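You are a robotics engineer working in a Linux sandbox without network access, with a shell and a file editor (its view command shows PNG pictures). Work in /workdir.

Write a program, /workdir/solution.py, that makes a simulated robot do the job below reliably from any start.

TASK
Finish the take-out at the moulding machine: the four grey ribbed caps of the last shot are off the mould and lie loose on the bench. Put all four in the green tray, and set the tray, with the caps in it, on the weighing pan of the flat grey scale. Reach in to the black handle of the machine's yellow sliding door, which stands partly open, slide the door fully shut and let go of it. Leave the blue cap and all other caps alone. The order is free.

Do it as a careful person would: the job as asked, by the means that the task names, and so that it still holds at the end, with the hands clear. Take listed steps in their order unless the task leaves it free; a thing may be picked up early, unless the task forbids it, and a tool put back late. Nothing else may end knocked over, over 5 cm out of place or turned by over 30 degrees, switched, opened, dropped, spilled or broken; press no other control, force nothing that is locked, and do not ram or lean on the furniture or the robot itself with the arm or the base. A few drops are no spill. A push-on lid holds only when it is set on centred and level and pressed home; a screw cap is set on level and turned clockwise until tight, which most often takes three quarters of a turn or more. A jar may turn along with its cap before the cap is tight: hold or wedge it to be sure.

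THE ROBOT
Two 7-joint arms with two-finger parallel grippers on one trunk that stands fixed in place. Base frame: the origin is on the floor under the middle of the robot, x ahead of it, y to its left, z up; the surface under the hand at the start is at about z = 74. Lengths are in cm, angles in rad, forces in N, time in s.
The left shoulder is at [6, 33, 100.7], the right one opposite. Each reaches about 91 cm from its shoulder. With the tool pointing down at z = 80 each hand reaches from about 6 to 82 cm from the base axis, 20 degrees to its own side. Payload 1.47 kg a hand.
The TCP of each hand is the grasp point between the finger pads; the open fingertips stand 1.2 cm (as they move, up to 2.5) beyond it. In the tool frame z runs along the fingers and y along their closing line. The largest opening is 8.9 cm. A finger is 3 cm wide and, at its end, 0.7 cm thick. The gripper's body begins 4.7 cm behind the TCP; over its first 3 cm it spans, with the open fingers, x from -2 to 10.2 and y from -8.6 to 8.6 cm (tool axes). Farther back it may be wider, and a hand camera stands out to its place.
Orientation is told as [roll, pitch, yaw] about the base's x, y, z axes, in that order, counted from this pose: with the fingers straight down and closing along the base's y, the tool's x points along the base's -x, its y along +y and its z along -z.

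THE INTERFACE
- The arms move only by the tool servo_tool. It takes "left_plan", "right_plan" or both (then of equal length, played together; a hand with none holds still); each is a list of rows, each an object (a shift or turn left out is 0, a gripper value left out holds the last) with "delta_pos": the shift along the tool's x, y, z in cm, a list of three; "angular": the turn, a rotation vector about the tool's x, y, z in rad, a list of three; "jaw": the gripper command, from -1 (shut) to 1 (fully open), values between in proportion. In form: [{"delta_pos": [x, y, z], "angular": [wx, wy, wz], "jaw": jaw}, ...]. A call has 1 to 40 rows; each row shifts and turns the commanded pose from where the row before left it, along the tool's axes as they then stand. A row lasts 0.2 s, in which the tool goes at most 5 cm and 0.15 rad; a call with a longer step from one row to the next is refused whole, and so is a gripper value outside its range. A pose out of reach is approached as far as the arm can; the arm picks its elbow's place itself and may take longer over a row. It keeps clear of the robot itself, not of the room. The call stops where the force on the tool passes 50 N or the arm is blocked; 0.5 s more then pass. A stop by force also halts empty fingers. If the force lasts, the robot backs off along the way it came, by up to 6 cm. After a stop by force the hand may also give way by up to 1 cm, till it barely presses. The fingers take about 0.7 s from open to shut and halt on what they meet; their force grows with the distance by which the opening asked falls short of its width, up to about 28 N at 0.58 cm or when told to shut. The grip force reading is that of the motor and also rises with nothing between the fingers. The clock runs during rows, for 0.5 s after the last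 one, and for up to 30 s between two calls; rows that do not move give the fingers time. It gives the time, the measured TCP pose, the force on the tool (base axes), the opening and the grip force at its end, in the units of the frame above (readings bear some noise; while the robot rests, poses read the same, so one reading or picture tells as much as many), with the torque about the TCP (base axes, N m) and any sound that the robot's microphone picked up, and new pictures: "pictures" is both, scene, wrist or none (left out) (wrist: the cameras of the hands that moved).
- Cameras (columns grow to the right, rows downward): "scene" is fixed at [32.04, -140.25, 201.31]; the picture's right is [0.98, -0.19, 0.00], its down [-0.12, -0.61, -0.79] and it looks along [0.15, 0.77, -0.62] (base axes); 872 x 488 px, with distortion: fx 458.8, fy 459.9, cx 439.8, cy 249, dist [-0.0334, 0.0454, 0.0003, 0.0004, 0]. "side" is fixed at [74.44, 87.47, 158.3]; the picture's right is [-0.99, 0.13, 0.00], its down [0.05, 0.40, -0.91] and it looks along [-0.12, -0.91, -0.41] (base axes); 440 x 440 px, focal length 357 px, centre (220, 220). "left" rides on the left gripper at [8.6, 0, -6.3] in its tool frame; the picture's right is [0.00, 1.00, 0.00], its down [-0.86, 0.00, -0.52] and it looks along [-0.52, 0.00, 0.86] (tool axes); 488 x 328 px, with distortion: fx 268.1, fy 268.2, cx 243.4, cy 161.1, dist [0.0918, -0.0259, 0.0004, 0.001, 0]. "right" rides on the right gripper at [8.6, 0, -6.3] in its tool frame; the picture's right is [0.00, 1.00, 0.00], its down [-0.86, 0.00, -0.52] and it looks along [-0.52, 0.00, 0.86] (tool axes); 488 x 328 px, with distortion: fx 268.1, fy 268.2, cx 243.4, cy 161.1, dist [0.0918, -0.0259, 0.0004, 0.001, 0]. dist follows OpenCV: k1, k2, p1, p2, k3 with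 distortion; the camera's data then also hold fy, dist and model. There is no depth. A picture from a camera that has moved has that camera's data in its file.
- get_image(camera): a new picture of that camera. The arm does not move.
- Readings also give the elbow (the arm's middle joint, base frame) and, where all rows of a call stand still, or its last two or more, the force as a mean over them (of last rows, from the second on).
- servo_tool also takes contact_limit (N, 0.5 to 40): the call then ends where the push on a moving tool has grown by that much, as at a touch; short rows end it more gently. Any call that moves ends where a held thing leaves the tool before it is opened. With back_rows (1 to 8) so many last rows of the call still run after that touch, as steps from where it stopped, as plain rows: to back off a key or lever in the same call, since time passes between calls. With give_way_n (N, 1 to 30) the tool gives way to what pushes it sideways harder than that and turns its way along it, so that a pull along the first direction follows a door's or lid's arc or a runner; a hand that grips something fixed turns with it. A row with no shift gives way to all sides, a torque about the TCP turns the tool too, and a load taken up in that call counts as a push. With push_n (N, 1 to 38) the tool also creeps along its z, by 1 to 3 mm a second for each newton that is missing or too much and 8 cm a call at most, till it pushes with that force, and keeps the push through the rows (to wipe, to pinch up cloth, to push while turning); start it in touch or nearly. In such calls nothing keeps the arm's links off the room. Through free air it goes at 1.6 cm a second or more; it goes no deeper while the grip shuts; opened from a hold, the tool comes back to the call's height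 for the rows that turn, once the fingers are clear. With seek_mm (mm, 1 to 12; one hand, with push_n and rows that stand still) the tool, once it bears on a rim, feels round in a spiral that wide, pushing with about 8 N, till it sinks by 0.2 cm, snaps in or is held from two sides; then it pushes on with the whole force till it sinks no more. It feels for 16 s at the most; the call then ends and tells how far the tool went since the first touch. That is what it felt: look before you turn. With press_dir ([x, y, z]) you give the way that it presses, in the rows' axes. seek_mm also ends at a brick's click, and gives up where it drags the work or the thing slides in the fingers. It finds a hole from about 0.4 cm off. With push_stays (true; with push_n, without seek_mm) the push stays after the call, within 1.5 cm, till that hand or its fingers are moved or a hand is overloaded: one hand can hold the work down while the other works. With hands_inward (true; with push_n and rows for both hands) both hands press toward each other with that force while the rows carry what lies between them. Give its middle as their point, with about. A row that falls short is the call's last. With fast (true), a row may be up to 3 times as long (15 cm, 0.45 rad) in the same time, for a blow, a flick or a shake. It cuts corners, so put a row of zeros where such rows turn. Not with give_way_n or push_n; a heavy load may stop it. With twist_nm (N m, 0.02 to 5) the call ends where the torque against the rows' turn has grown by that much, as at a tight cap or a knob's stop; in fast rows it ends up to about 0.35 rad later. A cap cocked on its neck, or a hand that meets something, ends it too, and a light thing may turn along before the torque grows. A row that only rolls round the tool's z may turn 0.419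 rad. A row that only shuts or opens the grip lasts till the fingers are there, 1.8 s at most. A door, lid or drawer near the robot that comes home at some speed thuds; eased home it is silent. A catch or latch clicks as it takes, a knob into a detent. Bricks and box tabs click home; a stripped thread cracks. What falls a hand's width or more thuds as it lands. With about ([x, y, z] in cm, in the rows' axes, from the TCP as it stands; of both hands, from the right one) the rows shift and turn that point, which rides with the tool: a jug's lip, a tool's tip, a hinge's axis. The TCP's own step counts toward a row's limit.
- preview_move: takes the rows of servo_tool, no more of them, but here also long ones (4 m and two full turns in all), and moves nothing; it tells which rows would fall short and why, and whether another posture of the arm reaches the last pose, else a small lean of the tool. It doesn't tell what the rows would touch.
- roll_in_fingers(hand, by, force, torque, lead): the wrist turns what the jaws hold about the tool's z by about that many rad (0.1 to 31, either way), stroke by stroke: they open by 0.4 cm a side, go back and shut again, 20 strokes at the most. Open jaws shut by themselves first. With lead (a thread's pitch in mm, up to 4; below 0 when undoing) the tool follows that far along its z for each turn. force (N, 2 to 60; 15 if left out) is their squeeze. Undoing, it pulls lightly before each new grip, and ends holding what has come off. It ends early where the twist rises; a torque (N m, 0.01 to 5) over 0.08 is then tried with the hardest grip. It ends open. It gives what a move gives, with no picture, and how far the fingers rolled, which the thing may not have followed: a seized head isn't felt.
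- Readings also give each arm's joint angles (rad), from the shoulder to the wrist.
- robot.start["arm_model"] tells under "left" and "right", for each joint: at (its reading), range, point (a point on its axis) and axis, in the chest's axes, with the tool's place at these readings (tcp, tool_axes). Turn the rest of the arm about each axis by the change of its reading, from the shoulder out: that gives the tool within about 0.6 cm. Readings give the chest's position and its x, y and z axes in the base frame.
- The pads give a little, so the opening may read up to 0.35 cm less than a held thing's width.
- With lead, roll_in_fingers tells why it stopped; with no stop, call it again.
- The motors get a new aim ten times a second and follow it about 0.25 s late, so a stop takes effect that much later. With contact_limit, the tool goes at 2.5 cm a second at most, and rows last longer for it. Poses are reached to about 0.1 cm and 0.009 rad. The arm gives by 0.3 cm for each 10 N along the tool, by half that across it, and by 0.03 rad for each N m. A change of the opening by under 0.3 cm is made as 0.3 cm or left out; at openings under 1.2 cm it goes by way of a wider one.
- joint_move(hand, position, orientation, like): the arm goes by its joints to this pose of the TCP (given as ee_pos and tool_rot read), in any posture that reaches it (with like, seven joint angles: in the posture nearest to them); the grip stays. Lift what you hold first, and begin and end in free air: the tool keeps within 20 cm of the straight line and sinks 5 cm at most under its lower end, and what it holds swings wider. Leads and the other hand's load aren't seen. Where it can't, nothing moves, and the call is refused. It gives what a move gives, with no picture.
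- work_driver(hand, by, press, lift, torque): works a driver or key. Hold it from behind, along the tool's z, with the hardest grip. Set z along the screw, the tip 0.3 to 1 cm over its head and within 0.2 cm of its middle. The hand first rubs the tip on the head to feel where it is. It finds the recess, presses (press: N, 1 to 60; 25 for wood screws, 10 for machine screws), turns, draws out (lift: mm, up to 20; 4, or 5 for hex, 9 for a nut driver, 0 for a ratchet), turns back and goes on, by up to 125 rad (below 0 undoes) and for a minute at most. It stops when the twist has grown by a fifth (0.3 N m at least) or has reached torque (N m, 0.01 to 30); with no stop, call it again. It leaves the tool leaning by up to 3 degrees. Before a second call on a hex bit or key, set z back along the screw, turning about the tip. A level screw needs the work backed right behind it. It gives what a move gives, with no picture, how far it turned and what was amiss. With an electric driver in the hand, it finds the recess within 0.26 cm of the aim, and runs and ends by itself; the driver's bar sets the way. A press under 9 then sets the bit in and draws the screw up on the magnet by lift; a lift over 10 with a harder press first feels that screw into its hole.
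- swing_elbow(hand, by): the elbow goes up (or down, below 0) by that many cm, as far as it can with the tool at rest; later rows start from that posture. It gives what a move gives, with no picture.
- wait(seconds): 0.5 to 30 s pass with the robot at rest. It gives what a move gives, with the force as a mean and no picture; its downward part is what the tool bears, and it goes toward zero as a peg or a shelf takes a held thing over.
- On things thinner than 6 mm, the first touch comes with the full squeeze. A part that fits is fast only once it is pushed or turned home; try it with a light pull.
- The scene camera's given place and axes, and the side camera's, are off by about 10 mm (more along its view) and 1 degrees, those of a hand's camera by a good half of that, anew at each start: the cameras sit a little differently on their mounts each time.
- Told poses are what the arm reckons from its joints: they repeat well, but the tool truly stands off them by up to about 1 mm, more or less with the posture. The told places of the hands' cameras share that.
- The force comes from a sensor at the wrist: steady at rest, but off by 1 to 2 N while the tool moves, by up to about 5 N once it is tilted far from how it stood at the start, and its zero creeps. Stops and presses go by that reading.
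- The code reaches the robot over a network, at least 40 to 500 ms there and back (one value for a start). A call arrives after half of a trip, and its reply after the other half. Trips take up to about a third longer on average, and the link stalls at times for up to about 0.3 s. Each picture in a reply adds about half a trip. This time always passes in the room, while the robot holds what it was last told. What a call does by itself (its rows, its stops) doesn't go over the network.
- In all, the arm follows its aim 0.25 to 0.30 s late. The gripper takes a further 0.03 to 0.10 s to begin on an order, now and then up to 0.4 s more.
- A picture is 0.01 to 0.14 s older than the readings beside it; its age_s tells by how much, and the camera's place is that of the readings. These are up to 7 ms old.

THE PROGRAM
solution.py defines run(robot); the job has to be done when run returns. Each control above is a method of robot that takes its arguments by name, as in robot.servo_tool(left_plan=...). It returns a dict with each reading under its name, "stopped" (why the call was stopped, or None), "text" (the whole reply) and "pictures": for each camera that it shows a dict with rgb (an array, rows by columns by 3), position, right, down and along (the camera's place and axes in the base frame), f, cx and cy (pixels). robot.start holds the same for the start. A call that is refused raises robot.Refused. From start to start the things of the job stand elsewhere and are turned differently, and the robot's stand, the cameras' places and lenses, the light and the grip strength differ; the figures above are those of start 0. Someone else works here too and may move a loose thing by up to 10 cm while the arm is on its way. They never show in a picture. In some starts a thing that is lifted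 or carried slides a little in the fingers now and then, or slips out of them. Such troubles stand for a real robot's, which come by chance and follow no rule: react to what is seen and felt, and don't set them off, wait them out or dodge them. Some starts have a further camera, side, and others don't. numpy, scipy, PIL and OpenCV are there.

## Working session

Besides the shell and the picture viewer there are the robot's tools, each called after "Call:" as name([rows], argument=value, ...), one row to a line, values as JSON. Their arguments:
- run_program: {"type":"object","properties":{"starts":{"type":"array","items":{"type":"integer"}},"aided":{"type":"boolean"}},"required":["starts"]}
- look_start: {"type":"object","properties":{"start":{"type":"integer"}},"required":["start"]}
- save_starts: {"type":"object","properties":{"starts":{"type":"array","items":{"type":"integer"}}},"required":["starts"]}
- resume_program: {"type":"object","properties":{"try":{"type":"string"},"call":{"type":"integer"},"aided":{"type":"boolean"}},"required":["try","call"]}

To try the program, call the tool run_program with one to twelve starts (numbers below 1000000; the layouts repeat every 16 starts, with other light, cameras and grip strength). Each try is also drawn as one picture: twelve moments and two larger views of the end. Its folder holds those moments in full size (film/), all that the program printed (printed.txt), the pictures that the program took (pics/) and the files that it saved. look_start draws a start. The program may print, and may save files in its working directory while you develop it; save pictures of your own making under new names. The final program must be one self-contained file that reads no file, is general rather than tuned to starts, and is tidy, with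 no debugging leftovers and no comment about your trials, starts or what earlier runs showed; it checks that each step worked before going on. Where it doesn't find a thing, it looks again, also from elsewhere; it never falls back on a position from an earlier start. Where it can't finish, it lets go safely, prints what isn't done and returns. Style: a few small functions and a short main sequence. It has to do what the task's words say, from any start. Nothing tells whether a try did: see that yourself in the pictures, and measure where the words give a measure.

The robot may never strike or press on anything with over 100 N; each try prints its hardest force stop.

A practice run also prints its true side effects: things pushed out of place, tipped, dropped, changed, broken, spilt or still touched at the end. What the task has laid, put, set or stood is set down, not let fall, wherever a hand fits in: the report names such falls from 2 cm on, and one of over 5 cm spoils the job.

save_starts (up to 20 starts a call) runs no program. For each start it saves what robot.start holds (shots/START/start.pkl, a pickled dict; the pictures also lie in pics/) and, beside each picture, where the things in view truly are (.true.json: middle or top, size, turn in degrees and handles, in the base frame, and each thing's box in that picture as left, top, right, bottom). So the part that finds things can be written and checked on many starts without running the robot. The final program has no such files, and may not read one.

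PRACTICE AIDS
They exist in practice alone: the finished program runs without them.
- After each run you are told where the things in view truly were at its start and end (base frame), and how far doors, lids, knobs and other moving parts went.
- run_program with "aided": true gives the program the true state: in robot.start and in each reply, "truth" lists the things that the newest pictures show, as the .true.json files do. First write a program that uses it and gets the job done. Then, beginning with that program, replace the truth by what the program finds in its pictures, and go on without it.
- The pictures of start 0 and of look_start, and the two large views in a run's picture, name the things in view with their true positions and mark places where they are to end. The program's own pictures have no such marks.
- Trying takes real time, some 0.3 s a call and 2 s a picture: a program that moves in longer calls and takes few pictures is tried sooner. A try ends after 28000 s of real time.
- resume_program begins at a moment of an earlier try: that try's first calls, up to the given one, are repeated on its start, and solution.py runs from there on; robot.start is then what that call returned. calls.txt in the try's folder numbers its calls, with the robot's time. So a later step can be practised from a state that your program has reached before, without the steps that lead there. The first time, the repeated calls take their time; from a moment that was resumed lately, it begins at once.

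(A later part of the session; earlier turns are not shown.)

```bash
cd /workdir && sed -n 330,842p solution.py
```

```text
    return np.append(place, heights.mean())


# ---------------------------------------------------------------- moving

class Hand:
    """One arm with its gripper and camera; side is 1 for the left and -1 for the right."""

    def __init__(self, robot, name, side):
        self.robot, self.name, self.side = robot, name, side
        self.shoulder = 6 + 33j * side
        self.other, self.parked, self.holding, self.heard_click = None, False, False, False
        self.camera_shifts = []
        self.note(robot.start)

    def note(self, reply):
        self.axes = Rotation.from_euler("xyz", reply[self.name + "_tool_rot"]).as_matrix() @ tool_axes(0, 0)
        yaw = np.arctan2(-self.axes[0, 1], self.axes[1, 1]) % (2 * PI)
        self.pose = np.array([*reply[self.name + "_ee_pos"], yaw, np.arctan2(self.axes[2, 0], -self.axes[2, 2])])
        self.gap = reply[self.name + "_gripper_width"]
        self.heard_click |= "click" in reply.get("text", "")
        return reply

    def twist(self, pose):
        """How far the wrist is turned from the middle of its range."""
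        return pose[3] - PI - np.angle(complex(*pose[:2]) - self.shoulder)

    def strain(self, pose):
        """A cost for how awkward a low pose is; infinite if it is clearly out of reach."""
        wrist = abs(complex(*pose[:2]) + 24.7 * np.sin(pose[4]) * np.exp(1j * pose[3]) - self.shoulder)
        if not (19 < wrist < 69 and abs(self.twist(pose)) < 2.4 and 0.2 < pose[3] < 2 * PI - 0.2):
            return np.inf
        return 0.25 * self.twist(pose) ** 2 + 3 * abs(pose[4]) + max(0, 22.5 - wrist, 0.3 * (wrist - 64))

    def rows(self, path, step, turn):
        """The rows for servo_tool that lead through the poses of a path, by at most step and turn a row."""
        rows, last, axes = [], self.pose, self.axes
        for goal in path:
            count = int(max(np.linalg.norm((goal - last)[:3]) / step, np.linalg.norm((goal - last)[3:]) / turn)) + 1
            for pose in np.linspace(last, goal, count + 1)[1:]:
                next_axes = tool_axes(*pose[3:])
                rows.append({"delta_pos": ((pose - last)[:3] @ axes).tolist(),
                             "angular": Rotation.from_matrix(axes.T @ next_axes).as_rotvec().tolist()})
                last, axes = pose, next_axes
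        return rows

    def can_follow(self, path):
        try:
            return "short" not in self.robot.preview_move(**{self.name + "_plan": self.rows(path, 10, 0.4)})["text"]
        except self.robot.Refused:
            return False

    def play(self, rows, **options):
        """Runs the rows up to the first stop and gives the last reply."""
        for first in range(0, len(rows), 40):
            reply = self.note(self.robot.servo_tool(**{self.name + "_plan": rows[first:first + 40]}, **options))
            if reply["stopped"]:
                break
        return reply

    def set_out(self):
        """Only one hand at a time is away from its parking place."""
        self.other.park()
        self.parked = False

    def move(self, *path, step=4.0, turn=0.12, **options):
        stopped = self.play(self.rows(path, step, turn), **options)["stopped"]
        if stopped:
            raise Setback(stopped)
        if np.linalg.norm((self.pose - path[-1])[:3]) > 1.5:
            raise Setback("the hand fell short of its aim")

    def swing(self, pose):
        """Goes through free air to the pose, with the elbow up."""
        azimuth = np.angle(complex(*pose[:2]) - self.shoulder)
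        posture = [-self.side * azimuth, -0.3, 0, 1.8, 0, 1.2 - pose[4], self.side * self.twist(pose)]
        try:
            self.note(self.robot.joint_move(hand=self.name, position=pose[:3].tolist(),
                                            orientation=[0, pose[4], pose[3]], like=posture))
        except self.robot.Refused:
            self.play(self.rows([pose], 4.0, 0.12))
        self.note(self.robot.wait(seconds=0.5))

    def park(self):
        if not self.parked:
            self.swing(overlook(43 + 48j * self.side, 58))
            self.parked = True

    def jaws(self, gap):
        self.play([{"jaw": 2 * gap / OPEN - 1}])

    def grip(self, least, most):
        """Shuts the fingers and checks the width of what they hold."""
        self.jaws(0)
        self.holding = least < self.gap < most
        if not self.holding:
            raise Setback(f"the fingers shut to {self.gap} cm")

    def carry(self, *path):
        """Moves slowly and checks that the thing is still held."""
        held = self.gap
        try:
            self.move(*path, step=2.0, turn=0.06)
        finally:
            self.holding = self.gap > held / 2
        if not self.holding:
            raise Setback("the thing has slipped out")

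    def lower(self, z):
        """Goes gently down to height z or to a touch, and gives what is left of the way."""
        self.play(self.rows([raised(self.pose, z - self.pose[2])], 0.3, 0.12), contact_limit=5)
        return self.pose[2] - z

    def straddle(self, pose, allowance):
        """Lowers the open fingers to the pose, and gives how far above it they have had to stay."""
        left = self.lower(pose[2])
        if left > allowance:
            raise Setback("the fingers could not go all the way down")
        if left > 0.4:
            self.move(raised(self.pose, 0.4))
        return self.pose[2] - pose[2]

    def let_go(self):
        """Sets down whatever is held where it is, and rises clear of the bench."""
        if self.holding:
            self.lower(BENCH + 2)
            self.holding = False
        if self.pose[2] < BENCH + 15:
            self.jaws(min(self.gap + 1.6, OPEN))
            self.play(self.rows([raised(self.pose, BENCH + 18 - self.pose[2])], 3.0, 0.12))

    def picture(self):
        """A picture, and the corners of the fingers that hide part of it."""
        tip = fingertip(self.gap) + 0.2
        finger = np.array([[x, self.gap / 2 + y, z] for x in (-1.5, 1.5)
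                           for y, z in ((-0.1, tip), (0.8, tip), (-0.1, -4), (2.2, -4))])
        fingers = [self.pose[:3] + finger * [1, side, 1] @ self.axes.T for side in (-1, 1)]
        return self.robot.get_image(camera=self.name)["pictures"][self.name], fingers

    def view(self, picture, fingers):
        return View(picture, np.median(self.camera_shifts or [np.zeros(3)], 0), fingers)

    def look(self):
        return self.view(*self.picture())

    def look_round_fingers(self):
        """Views with shut and with open jaws; the fingertips in them tell where the camera truly is."""
        shots = []
        for gap in (0, OPEN):
            self.jaws(gap)
            shots.append(self.picture())
        shut, opened = (View(picture, np.zeros(3)) for picture, _ in shots)
        tips = find_fingertips(opened, shut)
        if tips and abs(tips[0][1] - tips[1][1]) < 15:
            shift = meet(self.pose[:3] + OPEN_TIPS @ self.axes.T, opened.rays(tips)) - opened.position
            if np.linalg.norm(shift) < 3:
                self.camera_shifts.append(shift @ opened.axes)
        return [self.view(*shot) for shot in shots]

    def look_from(self, pose):
        self.set_out()
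        self.swing(pose)
        if self.gap < OPEN - 0.3:
            self.jaws(OPEN)
        return self.look()


def nearest(hands, place):
    """The hands, the one whose shoulder is nearer to the place first."""
    return sorted(hands, key=lambda hand: abs(place - hand.shoulder))


def overlook(place, height):
    """The pose that holds the hand camera this high over a place, looking straight down."""
    camera = np.array([place.real, place.imag, BENCH + height])
    return np.array([*(camera - tool_axes(PI, LOOK_DOWN) @ [8.6, 0, -6.3]), PI, LOOK_DOWN])


def hold_pose(place, level, gap, yaw, lean):
    """The pose in which the pads are at a place, with the fingertips just above the level."""
    place = place + 1.1 * np.sin(lean) * np.exp(1j * yaw)
    z = level + 0.45 + fingertip(gap) * np.cos(lean) + 1.5 * abs(np.sin(lean))
    return np.array([place.real, place.imag, z, yaw, lean])


def crowding(obstacles, place, yaw, inner, outer):
    """A cost for obstacles near the fingers, which sweep from inner to outer on both sides of a place."""
    sweep = np.array([[-1.5], [0], [1.5]]) + 1j * np.outer([-1, 1], np.linspace(inner, outer, 12)).ravel()
    return 2 * max(0, 2 - obstacles.query(xy(place + sweep.ravel() * np.exp(1j * yaw)))[0].min()) ** 3


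# ---------------------------------------------------------------- the bench

class Bench:
    """What is known of the tray, the scale, the caps and the clutter round them."""

    def __init__(self, hands):
        self.hands = hands
        self.tray = self.scale = None
        self.loose, self.in_tray, self.mishaps, self.clutter = [], [], [], None

    def hands_by_distance(self):
        return nearest(self.hands, (self.tray.middle + self.scale.middle) / 2)

    def level_at(self, place):
        return SCALE_TOP if within(self.scale, SCALE_SIZE, place, 0.5) else BENCH

    def survey(self, attempt):
        """Looks over the whole bench, from somewhat different places at each attempt."""
        offset = 5 * np.exp(2.4j * attempt) if attempt else 0
        views = []
        for hand, y in product(self.hands, (48, 15)):
            hand.set_out()
            hand.swing(overlook(43 + 1j * y * hand.side + offset, 58))
            views += hand.look_round_fingers()
        self.tray = find_tray(views)
        self.scale = find_scale(views) or self.scale
        if not self.scale:
            raise Setback("the scale is not in sight")
        beside_tray = ~within(self.tray, TRAY_SIZE, GRID, -3)
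        bench_ys = GRID[0, (stitch(views, View.grey, BENCH) * beside_tray).sum(0) > 0].imag
        caps = [cap for level, least in ((SCALE_TOP, 0.42), (BENCH, max(0.33 - 0.03 * attempt, 0.24)))
                for cap in find_caps(views, level, least)
                if self.level_at(cap) == level and not within(self.tray, TRAY_SIZE, cap)]
        if self.clutter is None:
            marks = GRID[(abs(stitch(views, View.edges, BENCH + 1.5)) > 0.9) & beside_tray]
            self.clutter = marks[np.all([abs(marks - cap) > 4.5 for cap in caps]
                                        + [marks.real > 19, ~within(self.scale, SCALE_SIZE, marks, -2)], 0)]
        for view in views if self.mishaps else ():
            caps += [cap for cap in find_strays(view, 0.45)
                     if self.is_bare(cap) and all(abs(cap - other) > 4.6 for other in caps)]
        self.loose = [cap for cap in caps if cap.real > 17 and cap.imag in bench_ys]

    def inspect_tray(self):
        """Looks down into the tray, following it if it is not where it was."""
        for _ in range(3):
            aim = self.tray.middle
            view = self.hands_by_distance()[0].look_from(overlook(aim - 3, 43))
            tray = find_tray([view])
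            self.tray = tray._replace(level=min(tray.level, self.level_at(tray.middle)))
            if abs(tray.middle - aim) < 3:
                break
        self.in_tray = find_caps_in(tray, view)

    def inspect_scale(self):
        """Looks down on the scale's display; only a tray that stands on the scale can hide it."""
        view = self.hands_by_distance()[0].look_from(overlook(self.scale.middle + DISPLAY * self.scale.heading, 40))
        scale = find_scale([view])
        if not scale and self.tray.level == BENCH:
            raise Setback("the scale is not where it was seen")
        self.scale = scale or self.scale

    def is_bare(self, place):
        """Whether nothing but a cap can be at this place, and it has not been tried too often."""
        return (not within(self.tray, TRAY_SIZE, place) and not within(self.scale, SCALE_SIZE, place, -0.8)
                and np.sum(abs(self.clutter - place) < 3.4) < 25
                and sum(abs(mishap - place) < 3 for mishap in self.mishaps) < 4)

    def obstacles(self, but=None):
        """A search tree of the outlines of what is known to lie on the bench, but for one thing."""
        outlines = [circle(CAP_RADIUS, cap)[0] for cap in self.loose + self.in_tray]
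        outlines += [thing.middle + thing.heading * rectangle(size)[0]
                     for thing, size in ((self.tray, TRAY_SIZE), (self.scale, SCALE_SIZE)) if thing is not but]
        return cKDTree(xy(np.hstack(outlines + [self.clutter])))

    def tray_is_on_pan(self):
        pan, key = (self.scale.middle + self.scale.heading * part for part in (PAN, TARE_KEY))
        return (self.tray.level == SCALE_TOP and abs(self.tray.middle - pan) < 3.5
                and not within(self.tray, TRAY_SIZE, key, -0.9))


# ---------------------------------------------------------------- the caps

def free_spots(bench, cap):
    """Places in the tray with their costs: the corners leave room to hold the tray, and the far ones go first."""
    local = np.array([complex(u, v) for u, v in product(np.arange(-9.5, 10), np.arange(-5.5, 6))])
    spots = bench.tray.middle + bench.tray.heading * local
    nearness = abs(spots - cap).max() - abs(spots - cap)
    costs = 0.5 * abs(abs(local.real) + 1j * abs(local.imag) - (7.5 + 4.5j)) + 0.05 * nearness
    free = [(cost, spot) for cost, spot in zip(costs, spots) if all(abs(spot - other) > 7.3 for other in bench.in_tray)]
    return sorted(free, key=lambda option: option[0])


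def cap_holds(hand, obstacles, spots, level, lean, luck):
    """The ways to hold a cap at one of the spots as (cost, pose), the best first."""
    holds = []
    for (cost, spot), yaw in product(spots, np.arange(0.3, 6.1, 0.2)):
        pose = hold_pose(spot, level, 2 * CAP_RADIUS, yaw, lean)
        cost += hand.strain(pose) + np.random.uniform(0, luck)
        if cost < np.inf:
            holds.append((cost + crowding(obstacles, spot, yaw, 1.5, 5.2), pose))
    return sorted(holds, key=lambda hold: hold[0])


def plan_cap(bench, cap, luck):
    """A hand, and the poses in which it takes the cap up and sets it down level."""
    obstacles, spots = bench.obstacles(), free_spots(bench, cap)
    plans = []
    for rank, hand in enumerate(bench.hands_by_distance()):
        for lean in (0, -0.25, 0.25, 0.45):
            picks = cap_holds(hand, obstacles, [(0, cap)], bench.level_at(cap), lean, luck)[:6:2]
            places = cap_holds(hand, obstacles, spots[:60] if picks else [], bench.tray.level + TRAY_FLOOR, lean, luck)
            plans += [(a + b + 2 * rank, hand, pick, place) for (a, pick), (b, place) in product(picks, places[:12:4])]
    for _, hand, pick, place in sorted(plans, key=lambda plan: plan[0])[:25]:
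        if hand.can_follow([raised(pick, 13), pick, *cap_way(pick, place), place, raised(place, 13)]):
            return hand, pick, place
    raise Setback("no way was found to bring the cap to the tray")


def cap_way(pick, place):
    """The way between two holds, low but clear of the tray's wall."""
    z = place[2] - TRAY_FLOOR + TRAY_HEIGHT + 1.1
    return [raised(pose, z - pose[2]) for pose in (pick, place)]


def bring_cap(bench, cap, luck, flat=True):
    """Takes a cap from above and sets it down in the tray; one that lies flat is first looked at from close by."""
    bench.loose = [other for other in bench.loose if abs(other - cap) > 3]
    hand, pick, place = plan_cap(bench, cap, luck)
    hand.set_out()
    hand.jaws(8.2)
    hand.move(raised(pick, 13), raised(pick, 6.5))
    if flat:
        seen = [place for place in find_caps([hand.look()], bench.level_at(cap), 0.18) if abs(place - cap) < 2.5]
        if not seen:
            raise Setback("the cap is not where it was seen")
        pick[:2] += xy(seen[0] - cap)
        hand.move(raised(pick, 6.5))
    place = raised(place, hand.straddle(pick, 0.9 if flat else 2.4))
    hand.grip(2.2, 6.4)
    way = cap_way(pick, place)
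    hand.carry(*way)
    if hand.lower(place[2] - 1) > 2.7:
        hand.carry(*way[::-1])
        raise Setback("the place in the tray is not free")
    hand.holding = False


def bring_stray(bench, place, luck):
    """Looks closely round a place, and if a cap is there, brings it however it lies."""
    for _ in range(2):
        view = nearest(bench.hands, place)[0].look_from(overlook(place, 28))
        strays = [cap for cap in find_strays(view, 0.22) if abs(cap - place) < 11 and bench.is_bare(cap)]
        if not strays:
            return
        place = min(strays, key=lambda cap: abs(cap - place))
    bring_cap(bench, place, luck, flat=False)


def fill_tray(bench, luck):
    """Brings the caps to the tray. One that is lost is sought at once, for it may stand in the others' way."""
    suspects = list(bench.mishaps)
    while len(bench.in_tray) < CAP_COUNT and (suspects or bench.loose):
        step, place = (bring_stray, suspects.pop()) if suspects else (bring_cap, bench.loose[0])
        if not try_step(bench.hands, step, bench, place, luck + 0.3 * len(bench.mishaps)) and len(bench.mishaps) < 10:
            suspects += [complex(*hand.pose[:2]) for hand in bench.hands if not hand.parked]
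            bench.mishaps += suspects[-1:]
        bench.inspect_tray()


# ---------------------------------------------------------------- the tray

def tray_way(bench, grip, yaw, lean, turn):
    """The pose that holds the tray's wall at grip (in the tray's axes), and the way to the pan.

    The tray is squared up first and then goes straight sideways, so that it never hangs over the tare key.
    """
    tray, scale = bench.tray, bench.scale
    aside = np.clip(((tray.middle - scale.middle) / scale.heading).imag, -22, 22)
    squared, goal = (scale.middle + scale.heading * (TRAY_ON_PAN + 1j * y) for y in (aside, 0))
    stations = [(tray.middle + share * (squared - tray.middle), share * turn) for share in np.linspace(0, 1, 7)]
    holds = [hold_pose(middle + grip * tray.heading * np.exp(1j * turned), BENCH + TRAY_FLOOR, 0, yaw + turned, lean)
             for middle, turned in stations + [(goal, turn)]]
    return raised(holds[0], tray.level - BENCH), [raised(hold, TRAY_LIFT) for hold in holds]


def plan_tray(bench, luck):
    """A hand, the pose in which it takes the tray up, and its way to the pan."""
    tray, obstacles = bench.tray, bench.obstacles(but=bench.tray)
    plans = []
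    for (rank, hand), along, wall, flip, end, lean in product(
            enumerate(bench.hands_by_distance()), (0, -2.5, 2.5), (-1, 1), (-1, 1), (-1j, 1j), (0, -0.25, 0.25)):
        grip, yaw = along + 1j * wall * (TRAY_SIZE[1] / 2 - 0.2), np.angle(flip * tray.heading) % (2 * PI)
        turn = np.angle(end * bench.scale.heading / tray.heading)
        pick, way = tray_way(bench, grip, yaw, lean, turn)
        cost = (hand.strain(pick) + hand.strain(way[-1]) + abs(turn) + abs(along) + rank + np.random.uniform(0, luck)
                + crowding(obstacles, tray.middle + grip * tray.heading, yaw, 0.8, 2.4))
        if cost < np.inf:
            plans.append((cost, hand, pick, way))
    for _, hand, pick, way in sorted(plans, key=lambda plan: plan[0])[:25]:
        if hand.can_follow([raised(pick, 15), pick, *way, raised(way[-1], -3)]):
            return hand, pick, way
    raise Setback("no way was found to bring the tray to the scale")


def weigh_tray(bench, luck):
    """Takes the tray by a long wall and sets it down on the pan."""
    hand, pick, way = plan_tray(bench, luck)
    hand.set_out()
    hand.jaws(3)
    hand.move(raised(pick, 15), raised(pick, 8))
    if tray_misfit(hand.look(), bench.tray) > 0.15 + 0.1 * luck:
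        raise Setback("the tray is not where it was seen")
    hand.move(raised(pick, 5))
    above = hand.straddle(pick, 2)
    hand.grip(0.1, 1.2)
    hand.carry(*[raised(pose, above) for pose in way])
    hand.let_go()
    bench.tray = Thing(bench.scale.middle + TRAY_ON_PAN * bench.scale.heading, 1j * bench.scale.heading, SCALE_TOP)


# ---------------------------------------------------------------- the door

def facing_door(x, y, z):
    return np.array([x, y, z, PI, PI / 2])


def distant_views(hands, shift):
    """Views along the machine's front, each taken only when it is asked for."""
    for y in range(34 + shift, -50, -16):
        yield nearest(hands, 1j * y)[0].look_from(facing_door(50, y, 135))


def close_views(hand, x, y):
    """Views of the handle from either side."""
    for aside in (6, -6, 1):
        hand.move(facing_door(x - 22, y + aside, 129))
        yield hand.look()


def slide_home(hand):
    """Slides the held door slowly to the right, till it has clicked and stands at its stop."""
    hand.heard_click = False
    for _ in range(8):
        start = hand.pose[1]
        stopped = hand.play(hand.rows([hand.pose - [0, 11.9, 0, 0, 0]], 0.3, 0.12), contact_limit=26)["stopped"]
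        if hand.heard_click and stopped:
            return hand.pose[1]
        if start - hand.pose[1] < 0.3:
            break
    raise Setback("the door has not latched")


def shut_door(hands, attempt):
    """Finds the handle, slides the door home by it, lets go and looks whether the door has stayed."""
    x, y, _ = find_handle(distant_views(hands, -4 * attempt))
    hand = nearest(hands, 1j * (y - 10))[0]
    hand.park()
    hand.look_round_fingers()
    hand.set_out()
    hand.swing(facing_door(x - 22, y + 6, 129))
    hold = facing_door(*find_handle(close_views(hand, x, y)))
    hand.swing(hold - [16, 0, 0, 0, 0])
    hand.move(hold - [9, 0, 0, 0, 0])
    try:
        hand.move(hold, step=0.5, contact_limit=10)
        hand.grip(2.5, 5)
        stop = slide_home(hand)
    finally:
        hand.holding = False
        hand.jaws(OPEN)
        hand.play(hand.rows([hand.pose - [12, 0, 0, 0, 0]], 0.5, 0.12), contact_limit=20)
    if abs(find_handle(close_views(hand, hold[0], stop))[1] - stop) > 2:
        raise Setback("the door has not stayed shut")


# ---------------------------------------------------------------- the job

def try_step(hands, step, *arguments):
    """Runs a step and tells whether it worked; either way it ends with the hands empty and clear."""
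    try:
        step(*arguments)
        return True
    except (Setback, hands[0].robot.Refused) as setback:
        print(f"{step.__name__}: {setback}")
        return False
    finally:
        for hand in hands:
            hand.let_go()


def clear_bench(bench, attempt, last):
    """One attempt at the work on the bench; the later it is, the more luck has a say in the choice of holds."""
    luck = 0.7 * attempt
    bench.survey(attempt)
    bench.inspect_tray()
    fill_tray(bench, luck)
    if len(bench.in_tray) < CAP_COUNT and not last:
        raise Setback("not all caps are in the tray yet")
    if not bench.tray_is_on_pan():
        bench.inspect_scale()
        bench.inspect_tray()
        weigh_tray(bench, luck)
        bench.inspect_scale()
        bench.inspect_tray()
    if len(bench.in_tray) < CAP_COUNT or not bench.tray_is_on_pan():
        raise Setback("the tray is not yet on the pan with all caps")


def run(robot):
    left, right = hands = Hand(robot, "left", 1), Hand(robot, "right", -1)
    left.other, right.other = right, left
    bench = Bench(hands)
    for hand in hands:
        hand.park()
    door_done = any(try_step(hands, shut_door, hands, attempt) for attempt in range(4))
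    bench_done = any(try_step(hands, clear_bench, bench, attempt, attempt >= 5) for attempt in range(9))
    for hand in hands:
        hand.park()
    if not door_done:
        print("Not done: the door is not known to be shut.")
    if not bench_done:
        print("Not done: the tray with all four caps is not known to be on the pan.")
```

Call:
run_program(starts=[844,845,846,847,848,849,850,851,852,853,854,855])

```text
start 844: the program ran to its end; ended at 338 s after 160 calls; force stops 0; side effects: none; picture: runs/034_start844/film.png
truly, at the start (base frame, cm): moulded cap from the upper near mould core middle [27.8, -5.2, 75.3], turned -80.0 degrees; green cap tray middle [54.8, -2.2, 75.7], turned -52.0 degrees; moulded cap from the upper far mould core middle [43.5, -25.6, 75.3], turned -97.0 degrees; moulded cap from the lower near mould core middle [28.1, -41.6, 75.3], turned 98.0 degrees; moulded cap from the lower far mould core middle [39.5, -70.8, 75.3], turned -104.0 degrees; bench scale pan top [52.8, -57.0, 75.8], turned -90.0 degrees; yellow safety door middle [95.6, 23.6, 151.0], slid to 20.0 (shut 0.0, open 82.0)
truly, at the end (base frame, cm): moulded cap from the upper near mould core middle [59.2, -64.6, 77.5], turned -164.0 degrees; green cap tray middle [54.6, -57.1, 77.5], turned -90.0 degrees; moulded cap from the upper far mould core middle [50.1, -49.7, 77.5], turned -101.0 degrees; moulded cap from the lower near mould core middle [59.1, -49.7, 77.5], turned 128.0 degrees; moulded cap from the lower far mould core middle [50.1, -64.5, 77.5], turned -62.0 degrees; bench scale pan top [52.8, -57.0, 75.8], turned -90.0 degrees; yellow safety door middle [95.6, 3.6, 151.0], slid to -0.0 (shut 0.0, open 82.0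)
truly, parts that move: yellow safety door slides from 0 (shut) to 820 (open) mm: 200 at the start, -0 to 200 on the way, -0 at the end; mould open key slides from 0 (shut) to 2 (open) mm: -0 at the start, -0 to -0 on the way, -0 at the end; nozzle in key slides from 0 (shut) to 2 (open) mm: -0 at the start, -0 to -0 on the way, -0 at the end; semi-auto key slides from 0 (shut) to 2 (open) mm: -0 at the start, -0 to -0 on the way, -0 at the end; lube key slides from 0 (shut) to 2 (open) mm: -0 at the start, -0 to -0 on the way, -0 at the end; cycle start key slides from 0 (shut) to 2 (open) mm: -0 at the start, -0 to -0 on the way, -0 at the end; temperature minus key slides from 0 (shut) to 2 (open) mm: -0 at the start, -0 to -0 on the way, -0 at the end; dose minus key slides from 0 (shut) to 2 (open) mm: -0 at the start, -0 to -0 on the way, -0 at the end

start 845: the program ran to its end; ended at 435 s after 207 calls; force stops 0; side effects: none; picture: runs/034_start845/film.png
truly, at the start (base frame, cm): moulded cap from the upper near mould core middle [37.6, 13.2, 75.3], turned 35.0 degrees; green cap tray middle [49.0, -15.0, 75.7], turned -90.0 degrees; moulded cap from the upper far mould core middle [29.3, -15.7, 75.3], turned 29.0 degrees; moulded cap from the lower near mould core middle [21.6, -28.2, 75.3], turned -87.0 degrees; moulded cap from the lower far mould core middle [29.5, -53.9, 75.3], turned 172.0 degrees; bench scale pan top [52.8, -47.0, 75.8], turned -90.0 degrees; yellow safety door middle [95.6, 33.6, 151.0], slid to 20.0 (shut 0.0, open 82.0)
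truly, at the end (base frame, cm): moulded cap from the upper near mould core middle [50.0, -54.3, 77.5], turned 11.0 degrees; green cap tray middle [54.5, -47.1, 77.5], turned -90.0 degrees; moulded cap from the upper far mould core middle [58.6, -54.4, 77.5], turned 28.0 degrees; moulded cap from the lower near mould core middle [50.1, -39.5, 77.5], turned -41.0 degrees; moulded cap from the lower far mould core middle [58.7, -39.5, 77.5], turned -123.0 degrees; bench scale pan top [52.8, -47.0, 75.8], turned -90.0 degrees; yellow safety door middle [95.6, 13.6, 151.0], slid to 0.0 (shut 0.0, open 82.0)
truly, parts that move: yellow safety door slides from 0 (shut) to 820 (open) mm: 200 at the start, -0 to 200 on the way, 0 at the end; mould open key slides from 0 (shut) to 2 (open) mm: -0 at the start, -0 to -0 on the way, -0 at the end; nozzle in key slides from 0 (shut) to 2 (open) mm: -0 at the start, -0 to -0 on the way, -0 at the end; semi-auto key slides from 0 (shut) to 2 (open) mm: -0 at the start, -0 to -0 on the way, -0 at the end; lube key slides from 0 (shut) to 2 (open) mm: -0 at the start, -0 to -0 on the way, -0 at the end; cycle start key slides from 0 (shut) to 2 (open) mm: -0 at the start, -0 to -0 on the way, -0 at the end; temperature minus key slides from 0 (shut) to 2 (open) mm: -0 at the start, -0 to -0 on the way, -0 at the end; dose minus key slides from 0 (shut) to 2 (open) mm: -0 at the start, -0 to -0 on the way, -0 at the end
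clear_bench: stopped in row 5 (right hand): the held thing left the tool; the commanded pose is now the measured one

start 846: the program ran to its end; ended at 329 s after 160 calls; force stops 0; side effects: none; picture: runs/034_start846/film.png
truly, at the start (base frame, cm): moulded cap from the upper near mould core middle [29.7, 5.6, 75.3], turned -138.0 degrees; green cap tray middle [49.4, -15.3, 75.7], turned 75.0 degrees; moulded cap from the upper far mould core middle [25.0, -5.6, 75.3], turned -83.0 degrees; moulded cap from the lower near mould core middle [41.7, -38.4, 75.3], turned 102.0 degrees; moulded cap from the lower far mould core middle [25.1, -51.9, 75.3], turned -71.0 degrees; bench scale pan top [52.8, -52.0, 75.8], turned -90.0 degrees; yellow safety door middle [95.6, 28.6, 151.0], slid to 20.0 (shut 0.0, open 82.0)
truly, at the end (base frame, cm): moulded cap from the upper near mould core middle [50.2, -59.8, 77.5], turned -158.0 degrees; green cap tray middle [54.6, -51.9, 77.5], turned 90.0 degrees; moulded cap from the upper far mould core middle [59.2, -59.6, 77.5], turned -79.0 degrees; moulded cap from the lower near mould core middle [50.2, -44.7, 77.5], turned -164.0 degrees; moulded cap from the lower far mould core middle [59.3, -44.7, 77.5], turned 0.0 degrees; bench scale pan top [52.8, -52.0, 75.8], turned -90.0 degrees; yellow safety door middle [95.6, 8.6, 151.0], slid to -0.0 (shut 0.0, open 82.0)
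truly, parts that move: yellow safety door slides from 0 (shut) to 820 (open) mm: 200 at the start, -0 to 200 on the way, -0 at the end; mould open key slides from 0 (shut) to 2 (open) mm: -0 at the start, -0 to -0 on the way, -0 at the end; nozzle in key slides from 0 (shut) to 2 (open) mm: -0 at the start, -0 to -0 on the way, -0 at the end; semi-auto key slides from 0 (shut) to 2 (open) mm: -0 at the start, -0 to -0 on the way, -0 at the end; lube key slides from 0 (shut) to 2 (open) mm: -0 at the start, -0 to -0 on the way, -0 at the end; cycle start key slides from 0 (shut) to 2 (open) mm: -0 at the start, -0 to -0 on the way, -0 at the end; temperature minus key slides from 0 (shut) to 2 (open) mm: -0 at the start, -0 to -0 on the way, -0 at the end; dose minus key slides from 0 (shut) to 2 (open) mm: -0 at the start, -0 to -0 on the way, -0 at the end

start 847: the program ran to its end; ended at 351 s after 152 calls; force stops 0; side effects: none; picture: runs/034_start847/film.png
truly, at the start (base frame, cm): moulded cap from the upper near mould core middle [22.5, 43.5, 75.3], turned -6.0 degrees; green cap tray middle [44.2, 34.5, 75.7], turned -75.0 degrees; moulded cap from the upper far mould core middle [24.5, 29.8, 75.3], turned 120.0 degrees; moulded cap from the lower near mould core middle [20.6, 16.5, 75.3], turned -81.0 degrees; moulded cap from the lower far mould core middle [25.1, -12.6, 75.3], turned 103.0 degrees; bench scale pan top [52.8, 3.0, 75.8], turned -90.0 degrees; yellow safety door middle [95.6, 83.6, 151.0], slid to 20.0 (shut 0.0, open 82.0)
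truly, at the end (base frame, cm): moulded cap from the upper near mould core middle [50.5, -4.2, 77.5], turned -33.0 degrees; green cap tray middle [54.8, 3.1, 77.5], turned -90.0 degrees; moulded cap from the upper far mould core middle [59.5, -4.1, 77.5], turned 104.0 degrees; moulded cap from the lower near mould core middle [50.4, 10.7, 77.5], turned 7.0 degrees; moulded cap from the lower far mould core middle [59.7, 10.5, 77.5], turned 145.0 degrees; bench scale pan top [52.8, 3.0, 75.8], turned -90.0 degrees; yellow safety door middle [95.6, 63.6, 151.0], slid to -0.0 (shut 0.0, open 82.0)
truly, parts that move: yellow safety door slides from 0 (shut) to 820 (open) mm: 200 at the start, 0 to 200 on the way, -0 at the end; mould open key slides from 0 (shut) to 2 (open) mm: -0 at the start, -0 to -0 on the way, -0 at the end; nozzle in key slides from 0 (shut) to 2 (open) mm: -0 at the start, -0 to -0 on the way, -0 at the end; semi-auto key slides from 0 (shut) to 2 (open) mm: -0 at the start, -0 to -0 on the way, -0 at the end; lube key slides from 0 (shut) to 2 (open) mm: -0 at the start, -0 to -0 on the way, -0 at the end; cycle start key slides from 0 (shut) to 2 (open) mm: -0 at the start, -0 to -0 on the way, -0 at the end; temperature minus key slides from 0 (shut) to 2 (open) mm: -0 at the start, -0 to -0 on the way, -0 at the end; dose minus key slides from 0 (shut) to 2 (open) mm: -0 at the start, -0 to -0 on the way, -0 at the end

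start 848: the program ran to its end; ended at 342 s after 160 calls; force stops 0; side effects: none; picture: runs/034_start848/film.png
truly, at the start (base frame, cm): moulded cap from the upper near mould core middle [21.4, -24.4, 75.3], turned -103.0 degrees; green cap tray middle [65.3, -9.1, 75.7], turned 171.0 degrees; moulded cap from the upper far mould core middle [33.0, -46.6, 75.3], turned -151.0 degrees; moulded cap from the lower near mould core middle [39.1, -23.7, 75.3], turned 122.0 degrees; moulded cap from the lower far mould core middle [26.8, -63.6, 75.3], turned -29.0 degrees; bench scale pan top [52.8, -57.0, 75.8], turned -90.0 degrees; yellow safety door middle [95.6, 23.6, 151.0], slid to 20.0 (shut 0.0, open 82.0)
truly, at the end (base frame, cm): moulded cap from the upper near mould core middle [50.7, -49.2, 77.5], turned 154.0 degrees; green cap tray middle [54.7, -56.7, 77.5], turned 90.0 degrees; moulded cap from the upper far mould core middle [59.5, -49.0, 77.5], turned -152.0 degrees; moulded cap from the lower near mould core middle [50.6, -64.3, 77.5], turned 63.0 degrees; moulded cap from the lower far mould core middle [59.2, -64.0, 77.5], turned -7.0 degrees; bench scale pan top [52.8, -57.0, 75.8], turned -90.0 degrees; yellow safety door middle [95.6, 3.6, 151.0], slid to 0.0 (shut 0.0, open 82.0)
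truly, parts that move: yellow safety door slides from 0 (shut) to 820 (open) mm: 200 at the start, -0 to 200 on the way, 0 at the end; mould open key slides from 0 (shut) to 2 (open) mm: -0 at the start, -0 to -0 on the way, -0 at the end; nozzle in key slides from 0 (shut) to 2 (open) mm: -0 at the start, -0 to -0 on the way, -0 at the end; semi-auto key slides from 0 (shut) to 2 (open) mm: -0 at the start, -0 to -0 on the way, -0 at the end; lube key slides from 0 (shut) to 2 (open) mm: -0 at the start, -0 to -0 on the way, -0 at the end; cycle start key slides from 0 (shut) to 2 (open) mm: -0 at the start, -0 to -0 on the way, -0 at the end; temperature minus key slides from 0 (shut) to 2 (open) mm: -0 at the start, -0 to -0 on the way, -0 at the end; dose minus key slides from 0 (shut) to 2 (open) mm: -0 at the start, -0 to -0 on the way, -0 at the end

start 849: the program ran to its end; ended at 309 s after 152 calls; force stops 0; side effects: none; picture: runs/034_start849/film.png
truly, at the start (base frame, cm): moulded cap from the upper near mould core middle [22.5, 50.4, 75.3], turned 144.0 degrees; green cap tray middle [50.7, 42.2, 75.7], turned 71.0 degrees; moulded cap from the upper far mould core middle [22.4, 29.4, 75.3], turned -68.0 degrees; moulded cap from the lower near mould core middle [51.0, 18.9, 75.3], turned -7.0 degrees; moulded cap from the lower far mould core middle [39.4, -18.4, 75.3], turned -142.0 degrees; bench scale pan top [52.8, 3.0, 75.8], turned -90.0 degrees; yellow safety door middle [95.6, 83.6, 151.0], slid to 20.0 (shut 0.0, open 82.0)
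truly, at the end (base frame, cm): moulded cap from the upper near mould core middle [58.6, 10.5, 77.5], turned 127.0 degrees; green cap tray middle [54.3, 3.0, 77.5], turned 90.0 degrees; moulded cap from the upper far mould core middle [49.7, 10.6, 77.5], turned -27.0 degrees; moulded cap from the lower near mould core middle [58.5, -4.6, 77.5], turned 64.0 degrees; moulded cap from the lower far mould core middle [49.1, -4.3, 77.5], turned -66.0 degrees; bench scale pan top [52.8, 3.0, 75.8], turned -90.0 degrees; yellow safety door middle [95.6, 63.6, 151.0], slid to 0.0 (shut 0.0, open 82.0)
truly, parts that move: yellow safety door slides from 0 (shut) to 820 (open) mm: 200 at the start, -0 to 200 on the way, 0 at the end; cycle start key slides from 0 (shut) to 2 (open) mm: -0 at the start, -0 to -0 on the way, -0 at the end; dose minus key slides from 0 (shut) to 2 (open) mm: -0 at the start, -0 to -0 on the way, -0 at the end; temp page key slides from 0 (shut) to 2 (open) mm: -0 at the start, -0 to -0 on the way, -0 at the end; emergency stop button slides from 0 (shut) to 6 (open) mm: 0 at the start, 0 to 0 on the way, 0 at the end; count page key slides from 0 (shut) to 2 (open) mm: -0 at the start, -0 to -0 on the way, -0 at the end; power off button slides from 0 (shut) to 3 (open) mm: -0 at the start, -0 to -0 on the way, -0 at the end; speed minus key slides from 0 (shut) to 2 (open) mm: -0 at the start, -0 to -0 on the way, -0 at the end

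start 850: the program ran to its end; ended at 285 s after 155 calls; force stops 0; side effects: none; picture: runs/034_start850/film.png
truly, at the start (base frame, cm): moulded cap from the upper near mould core middle [33.2, -16.1, 75.3], turned 78.0 degrees; green cap tray middle [49.0, -15.0, 75.7], turned -90.0 degrees; moulded cap from the upper far mould core middle [21.0, -21.1, 75.3], turned -145.0 degrees; moulded cap from the lower near mould core middle [33.9, -36.8, 75.3], turned -90.0 degrees; moulded cap from the lower far mould core middle [21.1, -43.9, 75.3], turned 121.0 degrees; bench scale pan top [52.8, -47.0, 75.8], turned -90.0 degrees; yellow safety door middle [95.6, 33.6, 151.0], slid to 20.0 (shut 0.0, open 82.0)
truly, at the end (base frame, cm): moulded cap from the upper near mould core middle [59.0, -39.2, 77.5], turned 88.0 degrees; green cap tray middle [54.5, -46.6, 77.5], turned -90.0 degrees; moulded cap from the upper far mould core middle [59.2, -54.0, 77.5], turned 171.0 degrees; moulded cap from the lower near mould core middle [50.2, -39.2, 77.5], turned -45.0 degrees; moulded cap from the lower far mould core middle [50.1, -54.1, 77.5], turned -125.0 degrees; bench scale pan top [52.8, -47.0, 75.8], turned -90.0 degrees; yellow safety door middle [95.6, 13.6, 151.0], slid to -0.0 (shut 0.0, open 82.0)
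truly, parts that move: yellow safety door slides from 0 (shut) to 820 (open) mm: 200 at the start, 0 to 200 on the way, -0 at the end; mould open key slides from 0 (shut) to 2 (open) mm: -0 at the start, -0 to -0 on the way, -0 at the end; nozzle in key slides from 0 (shut) to 2 (open) mm: -0 at the start, -0 to -0 on the way, -0 at the end; semi-auto key slides from 0 (shut) to 2 (open) mm: -0 at the start, -0 to -0 on the way, -0 at the end; lube key slides from 0 (shut) to 2 (open) mm: -0 at the start, -0 to -0 on the way, -0 at the end; cycle start key slides from 0 (shut) to 2 (open) mm: -0 at the start, -0 to -0 on the way, -0 at the end; temperature minus key slides from 0 (shut) to 2 (open) mm: -0 at the start, -0 to -0 on the way, -0 at the end; dose minus key slides from 0 (shut) to 2 (open) mm: -0 at the start, -0 to -0 on the way, -0 at the end

start 851: the program ran to its end; ended at 355 s after 161 calls; force stops 0; side effects: none; picture: runs/034_start851/film.png
truly, at the start (base frame, cm): moulded cap from the upper near mould core middle [35.0, 7.5, 75.3], turned -142.0 degrees; green cap tray middle [45.1, -14.4, 75.7], turned 178.0 degrees; moulded cap from the upper far mould core middle [23.0, -15.3, 75.3], turned -94.0 degrees; moulded cap from the lower near mould core middle [47.3, -38.3, 75.3], turned -54.0 degrees; moulded cap from the lower far mould core middle [27.5, -47.7, 75.3], turned -171.0 degrees; bench scale pan top [52.8, -52.0, 75.8], turned -90.0 degrees; yellow safety door middle [95.6, 28.6, 151.0], slid to 20.0 (shut 0.0, open 82.0)
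truly, at the end (base frame, cm): moulded cap from the upper near mould core middle [50.2, -59.3, 77.5], turned 131.0 degrees; green cap tray middle [54.4, -51.9, 77.5], turned 90.0 degrees; moulded cap from the upper far mould core middle [59.2, -44.2, 77.5], turned -169.0 degrees; moulded cap from the lower near mould core middle [50.0, -44.1, 77.5], turned -16.0 degrees; moulded cap from the lower far mould core middle [59.1, -59.3, 77.5], turned -167.0 degrees; bench scale pan top [52.8, -52.0, 75.8], turned -90.0 degrees; yellow safety door middle [95.6, 8.6, 151.0], slid to -0.0 (shut 0.0, open 82.0)
truly, parts that move: yellow safety door slides from 0 (shut) to 820 (open) mm: 200 at the start, -0 to 200 on the way, -0 at the end; mould open key slides from 0 (shut) to 2 (open) mm: -0 at the start, -0 to -0 on the way, -0 at the end; nozzle in key slides from 0 (shut) to 2 (open) mm: -0 at the start, -0 to -0 on the way, -0 at the end; semi-auto key slides from 0 (shut) to 2 (open) mm: -0 at the start, -0 to -0 on the way, -0 at the end; lube key slides from 0 (shut) to 2 (open) mm: -0 at the start, -0 to -0 on the way, -0 at the end; cycle start key slides from 0 (shut) to 2 (open) mm: -0 at the start, -0 to -0 on the way, -0 at the end; temperature minus key slides from 0 (shut) to 2 (open) mm: -0 at the start, -0 to -0 on the way, -0 at the end; dose minus key slides from 0 (shut) to 2 (open) mm: -0 at the start, -0 to -0 on the way, -0 at the end

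start 852: the program ran to its end; ended at 318 s after 160 calls; force stops 0; side effects: none; picture: runs/034_start852/film.png
truly, at the start (base frame, cm): moulded cap from the upper near mould core middle [21.0, -17.7, 75.3], turned 162.0 degrees; green cap tray middle [49.0, -20.0, 75.7], turned -90.0 degrees; moulded cap from the upper far mould core middle [31.0, -29.9, 75.3], turned -116.0 degrees; moulded cap from the lower near mould core middle [29.4, -18.6, 75.3], turned 172.0 degrees; moulded cap from the lower far mould core middle [25.7, -50.9, 75.3], turned -52.0 degrees; bench scale pan top [52.8, -52.0, 75.8], turned -90.0 degrees; yellow safety door middle [95.6, 28.6, 151.0], slid to 20.0 (shut 0.0, open 82.0)
truly, at the end (base frame, cm): moulded cap from the upper near mould core middle [50.6, -59.2, 77.5], turned 82.0 degrees; green cap tray middle [54.7, -52.0, 77.5], turned -90.0 degrees; moulded cap from the upper far mould core middle [59.4, -44.3, 77.5], turned -93.0 degrees; moulded cap from the lower near mould core middle [59.5, -59.3, 77.5], turned 138.0 degrees; moulded cap from the lower far mould core middle [50.5, -44.2, 77.5], turned 17.0 degrees; bench scale pan top [52.8, -52.0, 75.8], turned -90.0 degrees; yellow safety door middle [95.6, 8.6, 151.0], slid to -0.0 (shut 0.0, open 82.0)
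truly, parts that move: yellow safety door slides from 0 (shut) to 820 (open) mm: 200 at the start, 0 to 200 on the way, -0 at the end; mould open key slides from 0 (shut) to 2 (open) mm: -0 at the start, -0 to -0 on the way, -0 at the end; nozzle in key slides from 0 (shut) to 2 (open) mm: -0 at the start, -0 to -0 on the way, -0 at the end; semi-auto key slides from 0 (shut) to 2 (open) mm: -0 at the start, -0 to -0 on the way, -0 at the end; lube key slides from 0 (shut) to 2 (open) mm: -0 at the start, -0 to -0 on the way, -0 at the end; cycle start key slides from 0 (shut) to 2 (open) mm: -0 at the start, -0 to -0 on the way, -0 at the end; temperature minus key slides from 0 (shut) to 2 (open) mm: -0 at the start, -0 to -0 on the way, -0 at the end; dose minus key slides from 0 (shut) to 2 (open) mm: -0 at the start, -0 to -0 on the way, -0 at the end

start 853: the program ran to its end; ended at 276 s after 152 calls; force stops 0; side effects: none; picture: runs/034_start853/film.png
truly, at the start (base frame, cm): moulded cap from the upper near mould core middle [30.7, 55.0, 75.3], turned -48.0 degrees; green cap tray middle [50.8, 28.3, 75.7], turned 84.0 degrees; moulded cap from the upper far mould core middle [28.1, 38.8, 75.3], turned 46.0 degrees; moulded cap from the lower near mould core middle [26.7, 28.9, 75.3], turned -126.0 degrees; moulded cap from the lower far mould core middle [35.0, -1.2, 75.3], turned 81.0 degrees; bench scale pan top [52.8, 3.0, 75.8], turned -90.0 degrees; yellow safety door middle [95.6, 83.6, 151.0], slid to 20.0 (shut 0.0, open 82.0)
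truly, at the end (base frame, cm): moulded cap from the upper near mould core middle [59.1, -4.6, 77.5], turned -87.0 degrees; green cap tray middle [54.6, 3.0, 77.5], turned 90.0 degrees; moulded cap from the upper far mould core middle [50.1, -4.7, 77.5], turned 7.0 degrees; moulded cap from the lower near mould core middle [59.0, 10.3, 77.5], turned -108.0 degrees; moulded cap from the lower far mould core middle [50.0, 10.4, 77.5], turned 98.0 degrees; bench scale pan top [52.8, 3.0, 75.8], turned -90.0 degrees; yellow safety door middle [95.6, 63.6, 151.0], slid to -0.0 (shut 0.0, open 82.0)
truly, parts that move: yellow safety door slides from 0 (shut) to 820 (open) mm: 200 at the start, 0 to 200 on the way, -0 at the end; mould open key slides from 0 (shut) to 2 (open) mm: -0 at the start, -0 to -0 on the way, -0 at the end; nozzle in key slides from 0 (shut) to 2 (open) mm: -0 at the start, -0 to -0 on the way, -0 at the end; semi-auto key slides from 0 (shut) to 2 (open) mm: -0 at the start, -0 to -0 on the way, -0 at the end; lube key slides from 0 (shut) to 2 (open) mm: -0 at the start, -0 to -0 on the way, -0 at the end; cycle start key slides from 0 (shut) to 2 (open) mm: -0 at the start, -0 to -0 on the way, -0 at the end; temperature minus key slides from 0 (shut) to 2 (open) mm: -0 at the start, -0 to -0 on the way, -0 at the end; dose minus key slides from 0 (shut) to 2 (open) mm: -0 at the start, -0 to -0 on the way, -0 at the end

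start 854: the program ran to its end; ended at 321 s after 152 calls; force stops 0; side effects: none; picture: runs/034_start854/film.png
truly, at the start (base frame, cm): moulded cap from the upper near mould core middle [27.7, 49.7, 75.3], turned -15.0 degrees; green cap tray middle [49.0, 35.0, 75.7], turned -90.0 degrees; moulded cap from the upper far mould core middle [28.6, 13.9, 75.3], turned -111.0 degrees; moulded cap from the lower near mould core middle [34.5, -3.7, 75.3], turned 64.0 degrees; moulded cap from the lower far mould core middle [21.4, 3.8, 75.3], turned 55.0 degrees; bench scale pan top [52.8, 3.0, 75.8], turned -90.0 degrees; yellow safety door middle [95.6, 83.6, 151.0], slid to 20.0 (shut 0.0, open 82.0)
truly, at the end (base frame, cm): moulded cap from the upper near mould core middle [59.4, -4.8, 77.5], turned -51.0 degrees; green cap tray middle [54.7, 2.9, 77.5], turned -90.0 degrees; moulded cap from the upper far mould core middle [50.6, 10.1, 77.5], turned -42.0 degrees; moulded cap from the lower near mould core middle [59.6, 10.2, 77.5], turned 87.0 degrees; moulded cap from the lower far mould core middle [50.5, -4.7, 77.5], turned 111.0 degrees; bench scale pan top [52.8, 3.0, 75.8], turned -90.0 degrees; yellow safety door middle [95.6, 63.6, 151.0], slid to -0.0 (shut 0.0, open 82.0)
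truly, parts that move: yellow safety door slides from 0 (shut) to 820 (open) mm: 200 at the start, -0 to 200 on the way, -0 at the end; mould open key slides from 0 (shut) to 2 (open) mm: -0 at the start, -0 to -0 on the way, -0 at the end; nozzle in key slides from 0 (shut) to 2 (open) mm: -0 at the start, -0 to -0 on the way, -0 at the end; semi-auto key slides from 0 (shut) to 2 (open) mm: -0 at the start, -0 to -0 on the way, -0 at the end; lube key slides from 0 (shut) to 2 (open) mm: -0 at the start, -0 to -0 on the way, -0 at the end; cycle start key slides from 0 (shut) to 2 (open) mm: -0 at the start, -0 to -0 on the way, -0 at the end; temperature minus key slides from 0 (shut) to 2 (open) mm: -0 at the start, -0 to -0 on the way, -0 at the end; dose minus key slides from 0 (shut) to 2 (open) mm: -0 at the start, -0 to -0 on the way, -0 at the end

start 855: the program ran to its end; ended at 373 s after 210 calls; force stops 0; side effects: none; picture: runs/034_start855/film.png
truly, at the start (base frame, cm): moulded cap from the upper near mould core middle [32.7, -10.9, 75.3], turned 7.0 degrees; green cap tray middle [63.8, -0.3, 75.7], turned -53.0 degrees; moulded cap from the upper far mould core middle [26.3, -28.5, 75.3], turned 145.0 degrees; moulded cap from the lower near mould core middle [23.2, -45.8, 75.3], turned -164.0 degrees; moulded cap from the lower far mould core middle [41.2, -35.5, 75.3], turned -35.0 degrees; bench scale pan top [52.8, -52.0, 75.8], turned -90.0 degrees; yellow safety door middle [95.6, 28.6, 151.0], slid to 20.0 (shut 0.0, open 82.0)
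truly, at the end (base frame, cm): moulded cap from the upper near mould core middle [55.0, -59.4, 78.7], turned -115.0 degrees; green cap tray middle [54.4, -51.8, 77.5], turned -89.0 degrees; moulded cap from the upper far mould core middle [60.1, -44.2, 77.5], turned -123.0 degrees; moulded cap from the lower near mould core middle [48.6, -44.6, 77.5], turned -129.0 degrees; moulded cap from the lower far mould core middle [60.4, -59.1, 77.5], turned -38.0 degrees; bench scale pan top [52.8, -52.0, 75.8], turned -90.0 degrees; yellow safety door middle [95.6, 8.6, 151.0], slid to -0.0 (shut 0.0, open 82.0)
truly, parts that move: yellow safety door slides from 0 (shut) to 820 (open) mm: 200 at the start, 0 to 200 on the way, -0 at the end; mould open key slides from 0 (shut) to 2 (open) mm: -0 at the start, -0 to -0 on the way, -0 at the end; nozzle in key slides from 0 (shut) to 2 (open) mm: -0 at the start, -0 to -0 on the way, -0 at the end; semi-auto key slides from 0 (shut) to 2 (open) mm: -0 at the start, -0 to -0 on the way, -0 at the end; lube key slides from 0 (shut) to 2 (open) mm: -0 at the start, -0 to -0 on the way, -0 at the end; cycle start key slides from 0 (shut) to 2 (open) mm: -0 at the start, -0 to -0 on the way, -0 at the end; temperature minus key slides from 0 (shut) to 2 (open) mm: -0 at the start, -0 to -0 on the way, -0 at the end; dose minus key slides from 0 (shut) to 2 (open) mm: -0 at the start, -0 to -0 on the way, -0 at the end
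clear_bench: stopped in row 9 (right hand): the held thing left the tool; the commanded pose is now the measured one
```

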